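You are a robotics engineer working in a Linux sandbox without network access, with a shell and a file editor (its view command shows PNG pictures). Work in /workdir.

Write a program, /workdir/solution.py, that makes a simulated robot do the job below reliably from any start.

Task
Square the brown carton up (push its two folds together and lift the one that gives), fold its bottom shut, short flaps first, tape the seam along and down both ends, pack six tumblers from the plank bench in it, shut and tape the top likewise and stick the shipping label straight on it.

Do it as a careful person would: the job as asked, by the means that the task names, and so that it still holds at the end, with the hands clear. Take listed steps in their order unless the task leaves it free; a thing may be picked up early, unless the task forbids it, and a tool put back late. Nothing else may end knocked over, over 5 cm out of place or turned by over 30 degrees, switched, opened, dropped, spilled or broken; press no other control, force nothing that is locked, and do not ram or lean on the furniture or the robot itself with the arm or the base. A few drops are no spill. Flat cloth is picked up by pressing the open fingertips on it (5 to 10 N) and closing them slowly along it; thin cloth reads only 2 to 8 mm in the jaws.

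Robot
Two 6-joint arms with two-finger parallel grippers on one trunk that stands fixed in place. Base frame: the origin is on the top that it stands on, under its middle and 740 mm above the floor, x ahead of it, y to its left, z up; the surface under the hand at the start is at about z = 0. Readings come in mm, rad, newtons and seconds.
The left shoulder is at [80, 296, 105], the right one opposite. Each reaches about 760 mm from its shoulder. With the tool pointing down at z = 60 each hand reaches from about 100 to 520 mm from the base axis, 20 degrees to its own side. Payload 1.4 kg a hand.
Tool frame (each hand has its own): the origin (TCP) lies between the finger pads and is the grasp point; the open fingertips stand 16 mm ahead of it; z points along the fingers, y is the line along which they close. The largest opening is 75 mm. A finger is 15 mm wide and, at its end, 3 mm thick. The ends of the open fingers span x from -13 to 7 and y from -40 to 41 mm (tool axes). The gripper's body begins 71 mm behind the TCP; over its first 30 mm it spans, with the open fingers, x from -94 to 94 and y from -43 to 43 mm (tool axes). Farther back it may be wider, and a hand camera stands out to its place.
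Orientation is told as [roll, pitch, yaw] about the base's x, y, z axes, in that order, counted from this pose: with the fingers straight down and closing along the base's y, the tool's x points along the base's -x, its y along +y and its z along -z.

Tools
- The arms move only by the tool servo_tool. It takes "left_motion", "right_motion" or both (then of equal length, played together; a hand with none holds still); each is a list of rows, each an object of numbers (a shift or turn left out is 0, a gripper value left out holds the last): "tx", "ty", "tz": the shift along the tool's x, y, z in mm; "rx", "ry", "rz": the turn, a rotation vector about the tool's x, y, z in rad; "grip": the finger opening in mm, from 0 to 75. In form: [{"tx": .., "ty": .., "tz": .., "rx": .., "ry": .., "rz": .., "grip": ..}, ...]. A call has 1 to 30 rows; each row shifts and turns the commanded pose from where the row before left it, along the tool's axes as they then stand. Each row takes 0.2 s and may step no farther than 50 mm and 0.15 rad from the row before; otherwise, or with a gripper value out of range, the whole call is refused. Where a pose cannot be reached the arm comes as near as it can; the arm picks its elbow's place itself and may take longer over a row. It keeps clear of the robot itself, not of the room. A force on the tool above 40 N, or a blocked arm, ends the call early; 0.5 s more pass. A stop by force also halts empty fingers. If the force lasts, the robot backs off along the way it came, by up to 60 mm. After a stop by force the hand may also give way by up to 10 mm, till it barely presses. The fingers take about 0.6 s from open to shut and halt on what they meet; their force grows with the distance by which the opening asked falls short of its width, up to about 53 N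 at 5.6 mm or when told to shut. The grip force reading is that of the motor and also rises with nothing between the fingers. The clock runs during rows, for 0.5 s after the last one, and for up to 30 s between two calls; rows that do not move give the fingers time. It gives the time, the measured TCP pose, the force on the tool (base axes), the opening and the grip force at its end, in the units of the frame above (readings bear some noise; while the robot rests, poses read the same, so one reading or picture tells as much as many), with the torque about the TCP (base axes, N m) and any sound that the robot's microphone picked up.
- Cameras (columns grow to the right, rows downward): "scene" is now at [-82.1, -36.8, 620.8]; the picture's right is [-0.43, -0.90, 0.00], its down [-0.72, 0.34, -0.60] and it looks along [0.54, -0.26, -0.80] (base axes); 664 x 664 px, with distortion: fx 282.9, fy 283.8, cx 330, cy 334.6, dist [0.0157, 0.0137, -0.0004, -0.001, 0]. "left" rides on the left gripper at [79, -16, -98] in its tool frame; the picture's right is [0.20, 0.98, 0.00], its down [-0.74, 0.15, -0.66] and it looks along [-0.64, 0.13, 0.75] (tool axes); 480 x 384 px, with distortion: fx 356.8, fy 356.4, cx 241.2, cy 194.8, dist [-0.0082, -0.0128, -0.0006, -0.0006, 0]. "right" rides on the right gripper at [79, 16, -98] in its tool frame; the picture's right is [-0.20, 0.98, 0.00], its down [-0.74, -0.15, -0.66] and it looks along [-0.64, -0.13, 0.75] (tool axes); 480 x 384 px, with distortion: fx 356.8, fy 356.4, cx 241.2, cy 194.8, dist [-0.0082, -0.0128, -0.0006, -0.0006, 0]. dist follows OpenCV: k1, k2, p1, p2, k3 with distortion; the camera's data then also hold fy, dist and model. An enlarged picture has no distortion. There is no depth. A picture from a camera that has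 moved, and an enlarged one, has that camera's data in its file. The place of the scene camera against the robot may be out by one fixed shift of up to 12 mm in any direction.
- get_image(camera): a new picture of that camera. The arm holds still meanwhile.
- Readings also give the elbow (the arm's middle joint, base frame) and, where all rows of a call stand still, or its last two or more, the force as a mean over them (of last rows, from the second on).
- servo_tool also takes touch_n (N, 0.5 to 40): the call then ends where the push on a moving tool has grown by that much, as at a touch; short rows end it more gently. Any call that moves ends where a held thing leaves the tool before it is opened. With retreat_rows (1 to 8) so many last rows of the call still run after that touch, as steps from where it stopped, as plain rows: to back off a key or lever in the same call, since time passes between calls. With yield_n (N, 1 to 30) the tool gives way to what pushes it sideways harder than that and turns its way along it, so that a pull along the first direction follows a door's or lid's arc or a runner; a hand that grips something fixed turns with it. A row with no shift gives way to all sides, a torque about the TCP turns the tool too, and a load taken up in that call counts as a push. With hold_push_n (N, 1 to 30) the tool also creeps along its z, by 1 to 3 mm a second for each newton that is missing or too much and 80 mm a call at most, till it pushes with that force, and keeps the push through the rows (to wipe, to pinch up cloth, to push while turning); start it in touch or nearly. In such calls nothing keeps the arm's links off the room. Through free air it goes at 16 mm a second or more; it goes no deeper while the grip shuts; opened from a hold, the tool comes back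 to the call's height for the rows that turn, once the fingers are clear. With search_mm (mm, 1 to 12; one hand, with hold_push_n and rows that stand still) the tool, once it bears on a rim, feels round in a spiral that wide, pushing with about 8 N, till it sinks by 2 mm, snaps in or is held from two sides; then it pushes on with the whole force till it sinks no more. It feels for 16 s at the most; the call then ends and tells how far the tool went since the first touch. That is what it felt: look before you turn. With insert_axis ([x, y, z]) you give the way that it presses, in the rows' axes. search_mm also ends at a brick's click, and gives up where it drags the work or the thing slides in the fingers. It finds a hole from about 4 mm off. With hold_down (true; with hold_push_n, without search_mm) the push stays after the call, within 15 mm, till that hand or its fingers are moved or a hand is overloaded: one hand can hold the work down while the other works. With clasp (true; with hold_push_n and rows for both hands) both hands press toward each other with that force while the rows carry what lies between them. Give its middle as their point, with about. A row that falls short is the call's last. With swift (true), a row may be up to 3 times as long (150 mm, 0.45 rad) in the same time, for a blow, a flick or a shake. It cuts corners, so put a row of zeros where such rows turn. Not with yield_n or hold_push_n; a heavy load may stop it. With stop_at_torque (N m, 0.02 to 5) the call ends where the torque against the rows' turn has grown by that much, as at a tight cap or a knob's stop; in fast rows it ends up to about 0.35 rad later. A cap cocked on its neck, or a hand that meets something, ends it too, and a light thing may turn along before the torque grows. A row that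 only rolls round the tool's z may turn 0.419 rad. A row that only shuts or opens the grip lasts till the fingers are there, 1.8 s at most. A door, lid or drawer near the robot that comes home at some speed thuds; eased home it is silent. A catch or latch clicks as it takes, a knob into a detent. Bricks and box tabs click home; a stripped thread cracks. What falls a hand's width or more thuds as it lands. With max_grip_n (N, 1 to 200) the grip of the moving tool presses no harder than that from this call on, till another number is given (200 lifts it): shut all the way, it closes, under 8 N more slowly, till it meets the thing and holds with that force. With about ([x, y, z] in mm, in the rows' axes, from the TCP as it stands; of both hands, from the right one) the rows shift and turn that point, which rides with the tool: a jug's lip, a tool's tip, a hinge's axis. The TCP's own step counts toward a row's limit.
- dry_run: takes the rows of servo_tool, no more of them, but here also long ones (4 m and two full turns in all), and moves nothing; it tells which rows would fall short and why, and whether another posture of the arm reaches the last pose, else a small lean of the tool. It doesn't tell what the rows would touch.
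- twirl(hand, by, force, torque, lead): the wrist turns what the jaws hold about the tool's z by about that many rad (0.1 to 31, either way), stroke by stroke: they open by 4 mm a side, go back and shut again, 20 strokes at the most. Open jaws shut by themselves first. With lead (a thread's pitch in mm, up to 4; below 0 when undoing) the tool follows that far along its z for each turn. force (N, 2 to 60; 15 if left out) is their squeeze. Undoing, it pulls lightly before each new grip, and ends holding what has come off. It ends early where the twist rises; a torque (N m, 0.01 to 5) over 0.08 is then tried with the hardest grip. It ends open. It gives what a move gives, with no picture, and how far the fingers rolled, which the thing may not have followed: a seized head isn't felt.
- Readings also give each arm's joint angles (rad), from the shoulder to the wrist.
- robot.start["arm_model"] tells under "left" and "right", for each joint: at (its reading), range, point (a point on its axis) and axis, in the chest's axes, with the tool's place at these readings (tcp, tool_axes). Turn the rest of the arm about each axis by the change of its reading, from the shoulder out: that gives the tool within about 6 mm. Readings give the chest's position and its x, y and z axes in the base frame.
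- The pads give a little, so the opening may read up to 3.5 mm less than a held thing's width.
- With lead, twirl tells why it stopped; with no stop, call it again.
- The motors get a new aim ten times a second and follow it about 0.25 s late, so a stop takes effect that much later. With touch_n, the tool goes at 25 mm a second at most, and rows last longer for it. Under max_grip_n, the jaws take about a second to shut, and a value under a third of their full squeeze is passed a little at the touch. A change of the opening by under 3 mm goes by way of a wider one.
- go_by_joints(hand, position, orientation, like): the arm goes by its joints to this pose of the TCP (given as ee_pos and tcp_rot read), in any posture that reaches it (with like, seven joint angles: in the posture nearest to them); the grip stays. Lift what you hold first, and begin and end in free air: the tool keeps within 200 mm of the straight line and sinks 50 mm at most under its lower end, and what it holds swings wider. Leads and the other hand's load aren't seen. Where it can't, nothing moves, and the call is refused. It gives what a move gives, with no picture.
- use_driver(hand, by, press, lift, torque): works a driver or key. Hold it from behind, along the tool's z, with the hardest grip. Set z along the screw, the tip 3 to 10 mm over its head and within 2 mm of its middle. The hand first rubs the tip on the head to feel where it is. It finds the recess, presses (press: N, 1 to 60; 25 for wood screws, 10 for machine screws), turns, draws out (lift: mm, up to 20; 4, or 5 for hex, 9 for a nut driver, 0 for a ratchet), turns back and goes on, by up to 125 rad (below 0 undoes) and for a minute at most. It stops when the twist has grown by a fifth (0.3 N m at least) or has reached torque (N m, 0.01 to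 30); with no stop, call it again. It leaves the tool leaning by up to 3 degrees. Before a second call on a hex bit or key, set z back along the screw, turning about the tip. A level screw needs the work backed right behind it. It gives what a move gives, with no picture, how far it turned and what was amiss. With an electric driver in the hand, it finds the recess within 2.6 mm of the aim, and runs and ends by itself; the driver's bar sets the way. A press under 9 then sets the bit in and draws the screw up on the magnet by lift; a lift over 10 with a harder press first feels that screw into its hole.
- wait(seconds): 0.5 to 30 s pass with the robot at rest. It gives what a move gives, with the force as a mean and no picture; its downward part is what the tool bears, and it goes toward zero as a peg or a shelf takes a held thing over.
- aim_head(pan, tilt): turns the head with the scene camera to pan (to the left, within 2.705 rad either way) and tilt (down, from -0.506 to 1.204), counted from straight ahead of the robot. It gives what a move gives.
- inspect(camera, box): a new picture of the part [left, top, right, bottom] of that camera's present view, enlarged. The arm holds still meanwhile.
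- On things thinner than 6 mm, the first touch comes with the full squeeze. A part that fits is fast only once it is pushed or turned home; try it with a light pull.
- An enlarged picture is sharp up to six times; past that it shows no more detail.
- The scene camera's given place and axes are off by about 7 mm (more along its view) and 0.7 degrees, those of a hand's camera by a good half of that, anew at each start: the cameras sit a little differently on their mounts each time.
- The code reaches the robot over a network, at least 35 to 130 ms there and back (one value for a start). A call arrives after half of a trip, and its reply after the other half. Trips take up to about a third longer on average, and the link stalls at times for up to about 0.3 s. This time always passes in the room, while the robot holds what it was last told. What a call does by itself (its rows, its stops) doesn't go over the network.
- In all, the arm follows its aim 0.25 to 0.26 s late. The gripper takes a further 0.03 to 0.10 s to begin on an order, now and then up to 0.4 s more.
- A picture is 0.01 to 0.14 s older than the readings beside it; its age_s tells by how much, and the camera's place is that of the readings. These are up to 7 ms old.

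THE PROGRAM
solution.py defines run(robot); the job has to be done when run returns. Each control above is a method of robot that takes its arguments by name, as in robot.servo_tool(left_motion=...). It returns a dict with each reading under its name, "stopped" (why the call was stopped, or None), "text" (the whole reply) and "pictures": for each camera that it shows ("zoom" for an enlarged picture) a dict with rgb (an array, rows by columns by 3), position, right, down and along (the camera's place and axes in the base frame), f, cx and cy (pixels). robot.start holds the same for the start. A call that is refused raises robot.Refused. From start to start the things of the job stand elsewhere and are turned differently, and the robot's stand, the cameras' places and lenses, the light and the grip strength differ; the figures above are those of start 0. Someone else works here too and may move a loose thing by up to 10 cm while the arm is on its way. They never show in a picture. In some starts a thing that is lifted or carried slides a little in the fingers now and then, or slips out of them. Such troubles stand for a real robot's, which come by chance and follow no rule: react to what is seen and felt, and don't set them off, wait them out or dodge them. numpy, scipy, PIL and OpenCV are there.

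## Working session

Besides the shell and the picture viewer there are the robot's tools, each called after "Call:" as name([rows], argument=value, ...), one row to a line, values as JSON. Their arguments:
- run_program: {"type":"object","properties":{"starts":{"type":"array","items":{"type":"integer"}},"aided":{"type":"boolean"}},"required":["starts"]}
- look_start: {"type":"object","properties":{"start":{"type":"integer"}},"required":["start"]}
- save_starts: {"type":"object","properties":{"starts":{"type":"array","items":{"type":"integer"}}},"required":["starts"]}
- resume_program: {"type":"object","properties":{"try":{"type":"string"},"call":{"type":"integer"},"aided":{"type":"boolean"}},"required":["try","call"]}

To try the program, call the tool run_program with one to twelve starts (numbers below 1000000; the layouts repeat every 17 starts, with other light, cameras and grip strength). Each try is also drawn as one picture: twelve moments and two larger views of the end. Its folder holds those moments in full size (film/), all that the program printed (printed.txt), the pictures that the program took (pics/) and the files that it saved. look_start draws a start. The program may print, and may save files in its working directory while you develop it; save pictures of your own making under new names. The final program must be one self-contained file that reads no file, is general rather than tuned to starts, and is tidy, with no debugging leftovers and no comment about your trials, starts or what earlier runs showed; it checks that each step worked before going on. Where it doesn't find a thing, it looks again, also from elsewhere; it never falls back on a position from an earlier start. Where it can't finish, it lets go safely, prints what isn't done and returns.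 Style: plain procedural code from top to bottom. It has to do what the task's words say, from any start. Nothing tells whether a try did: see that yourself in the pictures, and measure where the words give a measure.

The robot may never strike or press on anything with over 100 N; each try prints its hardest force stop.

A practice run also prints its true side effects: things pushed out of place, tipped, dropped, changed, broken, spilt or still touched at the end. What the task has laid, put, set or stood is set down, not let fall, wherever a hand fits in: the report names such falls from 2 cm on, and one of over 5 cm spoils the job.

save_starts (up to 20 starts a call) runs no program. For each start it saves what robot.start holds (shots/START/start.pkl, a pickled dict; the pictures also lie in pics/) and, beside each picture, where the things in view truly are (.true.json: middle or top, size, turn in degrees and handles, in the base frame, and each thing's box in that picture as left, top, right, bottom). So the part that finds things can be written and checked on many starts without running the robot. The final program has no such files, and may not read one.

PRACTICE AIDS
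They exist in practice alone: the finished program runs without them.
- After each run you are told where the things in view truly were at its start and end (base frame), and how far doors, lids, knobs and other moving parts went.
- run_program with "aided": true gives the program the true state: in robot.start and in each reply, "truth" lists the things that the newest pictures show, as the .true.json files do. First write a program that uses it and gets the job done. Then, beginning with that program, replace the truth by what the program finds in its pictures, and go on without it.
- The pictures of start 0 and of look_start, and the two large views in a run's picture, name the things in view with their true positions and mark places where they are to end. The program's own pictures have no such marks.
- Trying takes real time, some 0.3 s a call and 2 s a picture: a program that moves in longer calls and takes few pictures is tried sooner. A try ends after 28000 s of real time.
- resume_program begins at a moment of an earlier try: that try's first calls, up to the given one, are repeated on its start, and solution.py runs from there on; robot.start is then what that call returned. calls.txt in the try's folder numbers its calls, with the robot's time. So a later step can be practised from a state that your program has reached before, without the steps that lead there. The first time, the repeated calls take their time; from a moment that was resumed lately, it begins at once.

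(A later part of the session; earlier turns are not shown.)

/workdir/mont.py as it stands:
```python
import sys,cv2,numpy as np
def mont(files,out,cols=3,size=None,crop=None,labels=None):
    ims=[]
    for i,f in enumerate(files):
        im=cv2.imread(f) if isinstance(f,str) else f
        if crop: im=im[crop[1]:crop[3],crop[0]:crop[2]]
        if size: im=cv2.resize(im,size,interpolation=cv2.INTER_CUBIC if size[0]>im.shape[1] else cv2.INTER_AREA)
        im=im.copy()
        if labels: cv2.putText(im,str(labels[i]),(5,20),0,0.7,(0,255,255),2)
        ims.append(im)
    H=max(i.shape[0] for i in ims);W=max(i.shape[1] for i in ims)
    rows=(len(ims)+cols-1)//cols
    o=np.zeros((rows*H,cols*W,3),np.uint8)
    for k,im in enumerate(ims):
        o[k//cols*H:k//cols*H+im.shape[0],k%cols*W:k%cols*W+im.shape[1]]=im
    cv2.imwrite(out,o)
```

```bash
cd /workdir && for s in 163 138 146 154 162; do echo "== $s"; cat runs/104_start$s/printed.txt | cut -c1-200 | head -12; grep -v "^ \|Traceback" runs/104_start$s/log.txt | cut -c1-150 | head -20; done; sed -n 290,334p src/e_see.py; grep -n "def gun_in" -A40 src/f_look.py
```

```text
== 163
le "solution.py", line 3228, in run
    experiment(robot)
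    ~~~~~~~~~~^^^^^^^
  File "solution.py", line 3263, in experiment
    recover_gun(); say('flip recovered', DEV['calls'])
    ~~~~~~~~~~~^^
  File "solution.py", line 2521, in recover_gun
    lift_gun(grip)
    ~~~~~~~~^^^^^^
  File "solution.py", line 2419, in lift_gun
    gun = confirm_gun()
  File "solution.py", line 2280, in confirm_gun
[8] tumblers [[300.0, -44.0], [330.0, 62.0], [161.0, 196.0], [191.0, 17.0], [150.0, 90.0], [273.0, 143.0]] []
[10] confirm gun 1.0 [0.5 1.7 0. ] 0.4
[23]        I=([109,-148,74.0],-82,None) K=178 Kt=0 R=2 Rt=0
[26]        I=([109,-148,74.0],-82,None) K=178 Kt=0 R=2 Rt=0
[37] gun [ 122.19 -502.76] -33.6 1 0.21 [ 207. -538.] []
[38] gun [ 206.26 -552.63] 127.3 1 0.15 [ 137. -492.] []
[39] gun [ 138.88 -509.92] -8.2 -1 0.63 [ 225. -541.] []
[39] recover gun True 25 [-0.9  0.4]
[41] confirm gun 1.0 [-14.3  -2.1  -0.9] 0.7
<run_path>.Trouble: the tape gun has been moved

[41] MARK end clock 59.2 real 73 cpu 4
== 138
20 []

  File "solution.py", line 3228, in run
    experiment(robot)
    ~~~~~~~~~~^^^^^^^
  File "solution.py", line 3272, in experiment
    recover_gun(); say('recovered', DEV['calls'])
    ~~~~~~~~~~~^^
  File "solution.py", line 2521, in recover_gun
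    lift_gun(grip)
    ~~~~~~~~^^^^^^
  File "solution.py", line 2419, in lift_gun
[5] tumblers [[306.0, 212.0], [267.0, 9.0], [183.0, 11.0], [335.0, 98.0], [181.0, 88.0], [209.0, 183.0]] []
[7] gun [  90.42 -528.45] 15.8 1 0.75 [ 172. -487.] []
[7] gun goal [  90.42 -528.45] 15.835487383113701
[9] confirm gun 1.0 [-2.   3.8  0. ] 1.5
[14]    HEARD thud
[14]    STOP []
[22] gun [ 311.51 -552.2 ] 84.9 1 0.17 [ 302. -461.] []
[23] gun [ 311.06 -561.54] 84.5 1 0.21 [ 302. -470.] []
[24] gun [ 310.07 -558.27] 99.7 -1 0.92 [ 313. -467.] []
[24] recover gun True 25 [ 1.  -0.2]
[26] confirm gun 0.96 [2.9 2.1 0.2] 0.6
[41] gun [ 221.16 -562.01] 140.7 1 0.21 [ 140. -519.] []
[42] gun [ 220.53 -561.58] 140.3 1 0.19 [ 140. -518.] []
[43] gun [ 110.28 -523.98] 17.3 -1 0.5 [ 201. -514.] []
[43] recover gun True 24 [-0.9  0.4]
[45] confirm gun 1.0 [-16.2  -7.3  -1.2] 1.2
<run_path>.Trouble: the tape gun has been moved

[45] MARK end clock 64.9 real 86 cpu 6
== 146
23 []

  File "solution.py", line 3228, in run
    experiment(robot)
    ~~~~~~~~~~^^^^^^^
  File "solution.py", line 3272, in experiment
    recover_gun(); say('recovered', DEV['calls'])
    ~~~~~~~~~~~^^
  File "solution.py", line 2521, in recover_gun
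    lift_gun(grip)
    ~~~~~~~~^^^^^^
  File "solution.py", line 2419, in lift_gun
[8] tumblers [[302.0, -45.0], [332.0, 62.0], [274.0, 143.0], [152.0, 90.0], [162.0, 196.0], [192.0, 16.0]] []
[10] gun [ 129.99 -507.04] -7.9 1 0.66 [ 222. -502.] []
[10] gun goal [ 129.99 -507.04] -7.886359106846745
[12] confirm gun 1.0 [-1.2  4.4  0. ] 0.7
[17]    STOP []
[25] gun [ 388.96 -498.56] 70.1 1 0.13 [ 403. -408.] []
[26] gun [ 411.68 -374.87] -124.8 1 0.17 [ 375. -459.] []
[27] gun [ 425.7  -493.29] -151.7 -1 0.24 [ 338. -520.] []
[30] gun [ 386.94 -502.84] 70.3 1 0.17 [ 400. -412.] []
[31] gun [ 410.75 -375.03] -124.2 1 0.21 [ 375. -460.] []
[32] gun [ 406.28 -502.92] 51.1 -1 0.63 [ 477. -444.] []
[33] recover gun True 25 [-0.9  0.4]
[35] confirm gun 0 [-68.8  30.4  -2.5] 64.8
<run_path>.Trouble: the tape gun has been moved

[35] MARK end clock 49.3 real 72 cpu 7
== 154
29 []
ine 3228, in run
    experiment(robot)
    ~~~~~~~~~~^^^^^^^
  File "solution.py", line 3272, in experiment
    recover_gun(); say('recovered', DEV['calls'])
    ~~~~~~~~~~~^^
  File "solution.py", line 2507, in recover_gun
    see_gun()
    ~~~~~~~^^
  File "solution.py", line 1434, in see_gun
    note_gun(search('tape gun', gun_in))
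[13] tumblers [[307.0, 283.0], [307.0, 157.0], [352.0, -71.0], [123.0, 97.0], [194.0, 111.0], [227.0, 219.0]] []
[15] gun [ 171.06 -449.05] 5.4 1 0.85 [ 259. -423.] []
[15] gun goal [ 171.06 -449.05] 5.411453371676645
[17] confirm gun 1.0 [-0.1  1.4  0. ] 0.5
[23]    STOP []
[31] gun [ 432.99 -389.07] -78.8 1 0.19 [ 468. -474.] []
[32] gun [ 461.95 -504.75] 93.2 1 0.15 [ 439. -416.] []
[33] gun [ 466.36 -470.7 ] 158.0 -1 0.16 [ 390. -420.] []
[36] gun [ 432.94 -389.71] -78.2 1 0.19 [ 469. -474.] []
[37] gun [ 463.1  -503.94] 93.4 1 0.15 [ 440. -415.] []
[38] gun [ 519.35 -471.7 ] -142.9 -1 0.08 [ 437. -511.] []
[41] gun [ 432.32 -387.98] -79.7 1 0.21 [ 466. -473.] []
[42] gun [ 461.79 -510.53] 94.9 1 0.11 [ 436. -422.] []
[43] gun [ 521.28 -463.88] -137.8 -1 0.11 [ 443. -511.] []
[47] gun [ 459.65 -441.81] 120.4 1 0.23 [ 399. -373.] []
[48] gun [ 464.83 -505.15] 93.6 1 0.13 [ 441. -416.] []
[49] gun [ 454.93 -525.51] 138.1 -1 0.16 [ 400. -452.] []
<run_path>.Trouble: tape gun not found

[51] MARK end clock 49.3 real 93 cpu 11
== 162
35 []
recovered 37
52 []
recovered 54
69 []
ine 3228, in run
    experiment(robot)
    ~~~~~~~~~~^^^^^^^
  File "solution.py", line 3272, in experiment
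    recover_gun(); say('recovered', DEV['calls'])
    ~~~~~~~~~~~^^
  File "solution.py", line 2507, in recover_gun
[13] tumblers [[368.0, 268.0], [342.0, -129.0], [188.0, 82.0], [198.0, 160.0], [277.0, 168.0], [206.0, 302.0]] []
[15] gun [ 107.96 -448.33] 1.2 1 0.43 [ 198. -429.] []
[15] gun goal [ 107.96 -478.33] 1.1505094262396918
[15] drag gun tip_drag [  6. -18.  26.] [  0. -30.   0.] [ 108. -471.] -2.0
[18]    slid -2.0 [ 1. -4. -1.]
[22] gun [ 112.46 -476.04] -3.0 1 0.55 [ 203. -463.] []
[22] gun goal [ 112.46 -476.04] -3.003422219384852
[24] confirm gun 1.0 [-0.8  0.7  0. ] 1.6
[29]    STOP []
[37] gun [ 223.29 -530.44] 55.8 1 0.91 [ 259. -446.] []
[39] gun [ 223.51 -530.26] 55.9 1 0.91 [ 259. -446.] []
[39] gun goal [ 223.51 -530.26] 55.892290377041384
[41] confirm gun 1.0 [-0.2  0.4  0. ] 0.3
[46]    HEARD thud
[46]    STOP []
[54] gun [ 436.93 -494.28] 100.2 1 0.89 [ 403. -409.] []
[56] gun [ 436.95 -494.3 ] 100.2 1 0.89 [ 403. -409.] []
[56] gun goal [ 436.95 -494.3 ] 100.1654339932409
[58] confirm gun 1.0 [ 3.3 -1.9  0. ] 0.3
[63]    STOP []
    rim = label_rim(view, frame)
    if not len(rim):
        return frame, np.zeros(2)

    def misfit(x):
        return (np.abs((rim - (*x[:2], 0)) @ rz(x[2] / 50))[:, :2] - x[3:]).max(1)

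    x = min((least_squares(misfit, np.r_[rim.mean(0)[:2], turn, 50, 38], loss='cauchy', f_scale=0.7) for turn in (-15, 0, 15)),
            key=lambda result: result.cost).x
    return frame @ pose((*x[:2], 0), rz(x[2] / 50)), 2 * x[3:]


def ring_of(radius, centre, count=24):
    return np.array([centre + radius * rz(a)[:, 0] for a in np.arange(count) * 2 * np.pi / count])


def fit_outline(view, mask, outline, spread):
    """Finds the numbers for which outline(numbers), points in space, runs along the mask's border; spread is their
    usual size. Gives them and the share of the points that fit."""
    mask = mask.astype(np.uint8)
    depth = cv2.distanceTransform(mask, cv2.DIST_L2, 5).astype(float) - cv2.distanceTransform(1 - mask, cv2.DIST_L2, 5)

    def misfit(x):
        points = outline(x * spread)
        uv = project(view, points)
        values = map_coordinates(depth, uv.T[::-1], order=1, mode='nearest')
        values = values * np.linalg.norm(points - view['T'][:3, 3], axis=1) / view['K'][0, 0]
        return np.r_[np.where(((uv > 0) & (uv < mask.shape[::-1])).all(1), values, 2.5), x]

    x = np.zeros(len(spread))
    for scale in (10, 3, 1):
        x = least_squares(misfit, x, loss='cauchy', f_scale=scale, max_nfev=30).x
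    return x * spread, np.mean(np.abs(misfit(x)[:-len(x)]) < 2)


def gun_outline(view, gun):
    """The rim of the red hub, where the plate doesn't hide it, and the handle's sides and end, as the camera sees them."""
    sight = apply(inverse(gun), view['T'][:3, 3])
    normal, face = unit(np.cross(X, sight)), np.sign(sight[2])
    side, hub = np.sign(normal) * [0, 5, 10] + 6 * normal, ring_of(38, ROLL + 25 * face * Z)
    return apply(gun, np.vstack([hub[(face > 0) | (hub[:, 1] > 40)]]
                                + [u * X + s * side for u in range(-52, 45, 8) for s in (1, -1)]
                                + [(-64, w, 13 * face * np.sign(sight[0] + 64)) for w in (-5, 0, 5)]))


84:def gun_in(view):
85-    """Once it has been dropped, the gun may lie on either side."""
86-    best = (0.33, None)
87-    for _, guess in gun_guesses(view, False) + (gun_guesses(view, True) if STATE.get('gun dropped') else []):
88-        gun, share = fit_gun(look_at(corners(guess, (-90, 200), (-50, 100), (-29, 29))), guess)
89-        print('gun', gun[:2, 3], np.degrees(yaw_of(gun)).round(1), round(gun[2, 2]), round(share, 2), apply(gun, (90, 18, 0))[:2].round(), [(t.get('centre'), t.get('yaw'), t.get('tilt'), t.get('handles')) for t in view.get('truth') or [] if 'gun' in t['name']])  # DEV
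90-        best = max(best, (share, gun), key=lambda fit: fit[0])
91-        if share > (0.65 if STATE.get('gun dropped') else 0.33):
92-            break
93-    return best[1]
94-
95-
96-def flat_carton_in(view):
97-    for _, guess in flat_carton_guesses(view):
98-        close = look_at(corners(guess, (-190, 190), (-135, 135), (0,)))
99-        frame, support = max((fit_carton(close, FLAT, guess @ place(0, 0, turn)) for turn in (0, 180)), key=lambda fit: fit[1])
100-        if support > 0.7:
101-            return frame
102-    return None
103-
104-
105-def bench_closeups(view, first):
106-    """Enlarged pictures of the bench, tile by tile from a first place on, each with its tile. Last, the left hand's
107-    camera looks at what the carton hides."""
108-    grid, free = free_wood(view)
109-    tiles = [(x, x + 240, y, y + 270) for x in (-60, 180, 420) for y in (-540, -270, 0, 270)]
110-    for x0, x1, y0, y1 in sorted(tiles, key=lambda t: np.hypot(t[0] + 120 - first[0], t[2] + 135 - first[1])):
111-        if free[(grid[..., 0] > x0) & (grid[..., 0] < x1) & (grid[..., 1] > y0) & (grid[..., 1] < y1)].any():
112-            yield look_at(corners(np.eye(4), (x0 - 25, x1 + 25), (y0 - 25, y1 + 25), (GLASS_HEIGHT,))), (x0 - 4, x1 + 4, y0 - 4, y1 + 4)
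113-    for y in (230, 110) * (STATE['shape'] is not FLAT):
114-        travel(left=raised('left', pose((400, y, 100), leaning(-1.45, 0.1)), 65))
115-        close = look('left')
116-        park('left')
117-        yield close, (300, 500, y - 220, y - 20)
118-
119-
120-def tumblers_on_bench(view):
121-    """The poses of the tumblers that are not packed yet, looked for till all of them are beyond doubt. Fallen ones are
122-    looked for only where one is missed."""
123-    known = [spot for spot in STATE['tumblers'].values() if not missed_by(spot)]
124-    count, flat, found = 6 - len(STATE['packed']), STATE['shape'] is FLAT, []
```

```bash
cd /workdir && cat sheet.py; ls runs/104_start146 runs/104_start146/pics | head -40; cat dev.py
```

```text
# usage: sheet.py run first last cols size
import sys,glob,cv2
from mont import mont
import os; d=f"/workdir/runs/{sys.argv[1]}"; d=d if os.path.isdir(d) else sorted(glob.glob(d+"*"))[-1]
a=sys.argv[2]; cols=int(sys.argv[3]); sz=int(sys.argv[4])
fs=sorted(glob.glob(d+'/views/*.png'),key=lambda f:int(f.split('/')[-1].split('.')[0]))
num=lambda f:int(f.split('/')[-1].split('.')[0])
if a.startswith('last'): fs=fs[-int(a[4:]):]
elif '-' in a: lo,hi=map(int,a.split('-')); fs=[f for f in fs if lo<=num(f)<=hi]
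else: fs=[f for f in fs if num(f) in map(int,a.split(','))]
ims=[]
for f in fs:
    im=cv2.imread(f); k=sz/im.shape[1]; ims.append(cv2.resize(im,None,fx=k,fy=k,interpolation=cv2.INTER_AREA if k<1 else cv2.INTER_CUBIC))
mont(ims,'/workdir/v/a.png',cols,labels=[num(f) for f in fs]); print(len(fs),'pictures')
runs/104_start146:
calls.txt
film
film.png
log.pkl
log.txt
mark_end.pkl
pics
printed.txt
solution.py
views

runs/104_start146/pics:
000_left.json
000_left.png
000_right.json
000_right.png
000_scene.json
000_scene.png
003_scene.json
003_scene.png
004_zoom.json
004_zoom.png
005_zoom.json
005_zoom.png
006_zoom.json
006_zoom.png
007_zoom.json
007_zoom.png
008_zoom.json
008_zoom.png
009_scene.json
009_scene.png
010_zoom.json
010_zoom.png
013_right.json
013_right.png
027_scene.json
027_scene.png
028_scene.json
# ---- development harness (never part of the final program)
import pickle, time, json, os, traceback, builtins, glob
np.set_printoptions(precision=2, suppress=True, linewidth=220)
DEV = {'calls': 0, 't0': time.time(), 'troubles': 0}
SHAPES = {n: globals()[n] for n in 'FLAT TUBE STANDING HALF_FOLDED BOTTOM_FOLDED BOTTOM_TAPED ON_END UPRIGHT TOP_CREASED TOP_FOLDED TOP_TAPED'.split()}
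rad = np.radians
def print(*a, **k):
    with open('log.txt', 'a') as f: builtins.print('[%d]' % DEV['calls'], *a, file=f)
    if a and isinstance(a[0], str) and a[0].startswith(('While', 'Not done', 'The ')): builtins.print('[%d]' % DEV['calls'], *a)
def fake_slip(kw):
    for h in SIDE:
        held = STATE['holding'].get(h)
        if not held or held[0] == 'label': DEV.pop('left to go' + h, None); continue
        if 'left to go' + h not in DEV: DEV['left to go' + h] = DEV.get('slip', lambda n: 1e9)(held[0])
        for k, row in enumerate(kw.get(h + '_motion') or []):
            DEV['left to go' + h] -= np.linalg.norm([row['tx'], row['ty'], row['tz']])
            if DEV['left to go' + h] < 0:
                DEV['left to go' + h] = 1e9; row['grip'] = 56.0
                for m in ('left_motion', 'right_motion'):
                    if m in kw: kw[m] = kw[m][:k + 1]
                return True
class Counted:
    def __init__(s, robot): s._r = robot; s.start = robot.start; s.Refused = robot.Refused
    def __getattr__(s, name):
        f = getattr(s._r, name)
        def g(**kw):
            DEV['calls'] += 1
            lost = name == 'servo_tool' and fake_slip(kw)
            r = f(**kw)
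            if lost: r = dict(r, stopped='emulated: the held thing left the tool')
            if name == 'servo_tool':
                with open('log.pkl', 'ab') as o: pickle.dump((DEV['calls'], dict(STATE['command']), {k: v for k, v in r.items() if k != 'pictures'}), o)
                if r.get('heard') and 'rip' not in str(r['heard']): print('   HEARD', r['heard'])
            return r
        return g
def DEV_VIEW(name, view):
    os.makedirs('views', exist_ok=True)
    pickle.dump({k: v for k, v in view.items() if k != 'rgb'} | {'name': name, 'truth': STATE.get('truth'), 'hands': {h: where(h) for h in SIDE}, 'gaps': {h: gap(h) for h in SIDE}, 'carton': STATE.get('carton')}, open('views/%03d.pkl' % DEV['calls'], 'wb'))
    view['call'] = DEV['calls']; view['truth'] = STATE.get('truth')
    cv2.imwrite('views/%03d.png' % DEV['calls'], view['rgb'][..., ::-1], [cv2.IMWRITE_PNG_COMPRESSION, 1])
def shape_name(shape): return next((n for n, s in SHAPES.items() if s is shape), None)
def mark(name):
    st = {k: v for k, v in STATE.items() if k not in ('robot', 'shape', 'truth')}
    for k in ('overview', 'carton view'):
        if st.get(k): st[k] = {a: b for a, b in st[k].items() if a not in ('tones', 'card')}
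    st['reading'] = {k: v for k, v in st['reading'].items() if k != 'pictures'}
    st['shape name'] = shape_name(STATE.get('shape'))
    pickle.dump((st, DEV['calls']), open('mark_%s.pkl' % name, 'wb'))
    print('MARK', name, 'clock', STATE['reading']['clock'], 'real', round(time.time() - DEV['t0']), 'cpu', round(time.process_time()))
def restore(run, name):
    st, DEV['calls'] = pickle.load(open('/workdir/runs/%s/mark_%s.pkl' % (run, name), 'rb'))
    STATE.update(st)
    if st.get('shape name'): STATE['shape'] = SHAPES[st['shape name']]
def truth(*keys):
    return [t for t in (STATE.get('truth') or []) if any(k in t['name'] for k in keys)]
def angles():
    short = lambda n: ''.join({'back': 'K', 'bottom': 'b', 'top': 't', 'flap': '', 'wall': ''}.get(w, w[0].upper()) for w in n.split()[2:]) or 'C'
    if STATE.get('truth'): print('      ', ' '.join(sorted('%s=%s' % (short(t['name']), round(t['now']) if 'now' in t else (t.get('centre') or t.get('top'), t.get('yaw'), t.get('tilt'))) for t in truth('brown carton'))).replace('.0,', ',').replace(', ', ','))
def DEV_CARTON(frame, supports):
    print('   carton', frame[:2, 3].round(), round(np.degrees(yaw_of(frame)), 1), np.round(supports, 2)); angles()
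class Halt(Exception): pass
def DEV_TROUBLE(step, tried):
    DEV['troubles'] += 1; DEV['grave'] = DEV.get('grave', 0) + ('not where' not in str(__import__('sys').exc_info()[1]))
    print(''.join(traceback.format_exc().split('\n    ')[0:0]), [f.name for f in traceback.extract_tb(__import__('sys').exc_info()[2])][1:])
    mark('trouble%d' % DEV['troubles']); look('scene')
    if 'carton' in STATE: snap()
    if DEV['grave'] >= DEV.get('halt', 99) or DEV['troubles'] > 8: raise Halt()
def snap(points=None):
    if DEV.get('snaps', True):
        v = look_at(corners(STATE['carton'], (-130, 130), (-110, 110), (0, 230)) if points is None else points); angles(); return v
def from_mark(robot, marks):
    """restores the mark that matches the moment resumed; gives its name"""
    def miss(m):
        r = pickle.load(open('/workdir/runs/%s/mark_%s.pkl' % m, 'rb'))[0]['reading']
        return abs(r['clock'] - robot.start['clock']) / 300 + sum(np.abs(np.subtract(r[h + '_joint angles'], robot.start[h + '_joint angles'])).sum() for h in SIDE)
    m = min(marks, key=miss); restore(*m); builtins.print('resumed', m, DEV['calls']); print('resumed', m)
    return m[1]
def job(first=None, last=None):
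    names = [s.__name__ for s, _ in STEPS]
    for step, words in STEPS[names.index(first) + 1 if first else 0:names.index(last) + 1 if last else None]:
        if not see_through(step, words):
            builtins.print('FAILED at', step.__name__); withdraw(); return False
        mark(step.__name__)
    return True
def run(robot):
    begin(Counted(robot))
    try:
        experiment(robot)
    except Halt:
        builtins.print('halted')
    except Exception:
        print(traceback.format_exc()); builtins.print(traceback.format_exc()[-500:])
    mark('end'); builtins.print('calls', DEV['calls'], 'clock', round(STATE['reading']['clock']), 'real', round(time.time() - DEV['t0']))
def replay_state(run, call):
    """the arms' state after a call of an earlier run"""
    with open('/workdir/runs/%s/log.pkl' % run, 'rb') as f:
        while True:
            try: n, cmd, r = pickle.load(f)
            except EOFError: break
            if n > call: break
            STATE['command'] = cmd; STATE['reading'] = r
    DEV['calls'] = call; STATE['astray'] = set()
def felt(h, point=TIP):
    q = ik(h, read_pose(h))[0]; tau = (ik(h, STATE['command'][h])[0] - q) * STIFFNESS
    w = 1 / np.array([1, 1, 1, .15, .15, .15])
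    return np.linalg.lstsq((jacobian(h, q, point)[:3] * 1e-3).T * w[:, None], tau * w, rcond=None)[0]
say = builtins.print
def same_start(robot, marks, name):
    """takes over what an earlier run on this start had found"""
    for run in marks:
        first = pickle.load(open('/workdir/runs/%s/start.pkl' % run, 'rb'))
        if np.abs(np.subtract(first, robot.start['pictures']['scene']['f'])) < 1e-3:
            keep = {k: STATE[k] for k in ('command', 'reading')}; restore(run, name); STATE.update(keep); DEV['calls'] = 0
            swing(left=PARKED, right=PARKED); STATE['robot'].aim_head(pan=HEAD[0], tilt=HEAD[1]); return int(run.split('start')[1])
```

```bash
cd /workdir && cat > t.py <<'E'
import cv2
from mont import mont
L=[(163,39),(163,41),(138,43),(138,45),(146,32),(146,35),(154,31),(162,81)]
ims=[]
for s,n in L:
    im=cv2.imread(f'runs/104_start{s}/views/{n:03d}.png'); k=400/im.shape[1]; ims.append(cv2.resize(im,None,fx=k,fy=k))
mont(ims,'v/a.png',4,labels=[f'{s}/{n}' for s,n in L])
E
python3 t.py
```

```text
(no output)
```

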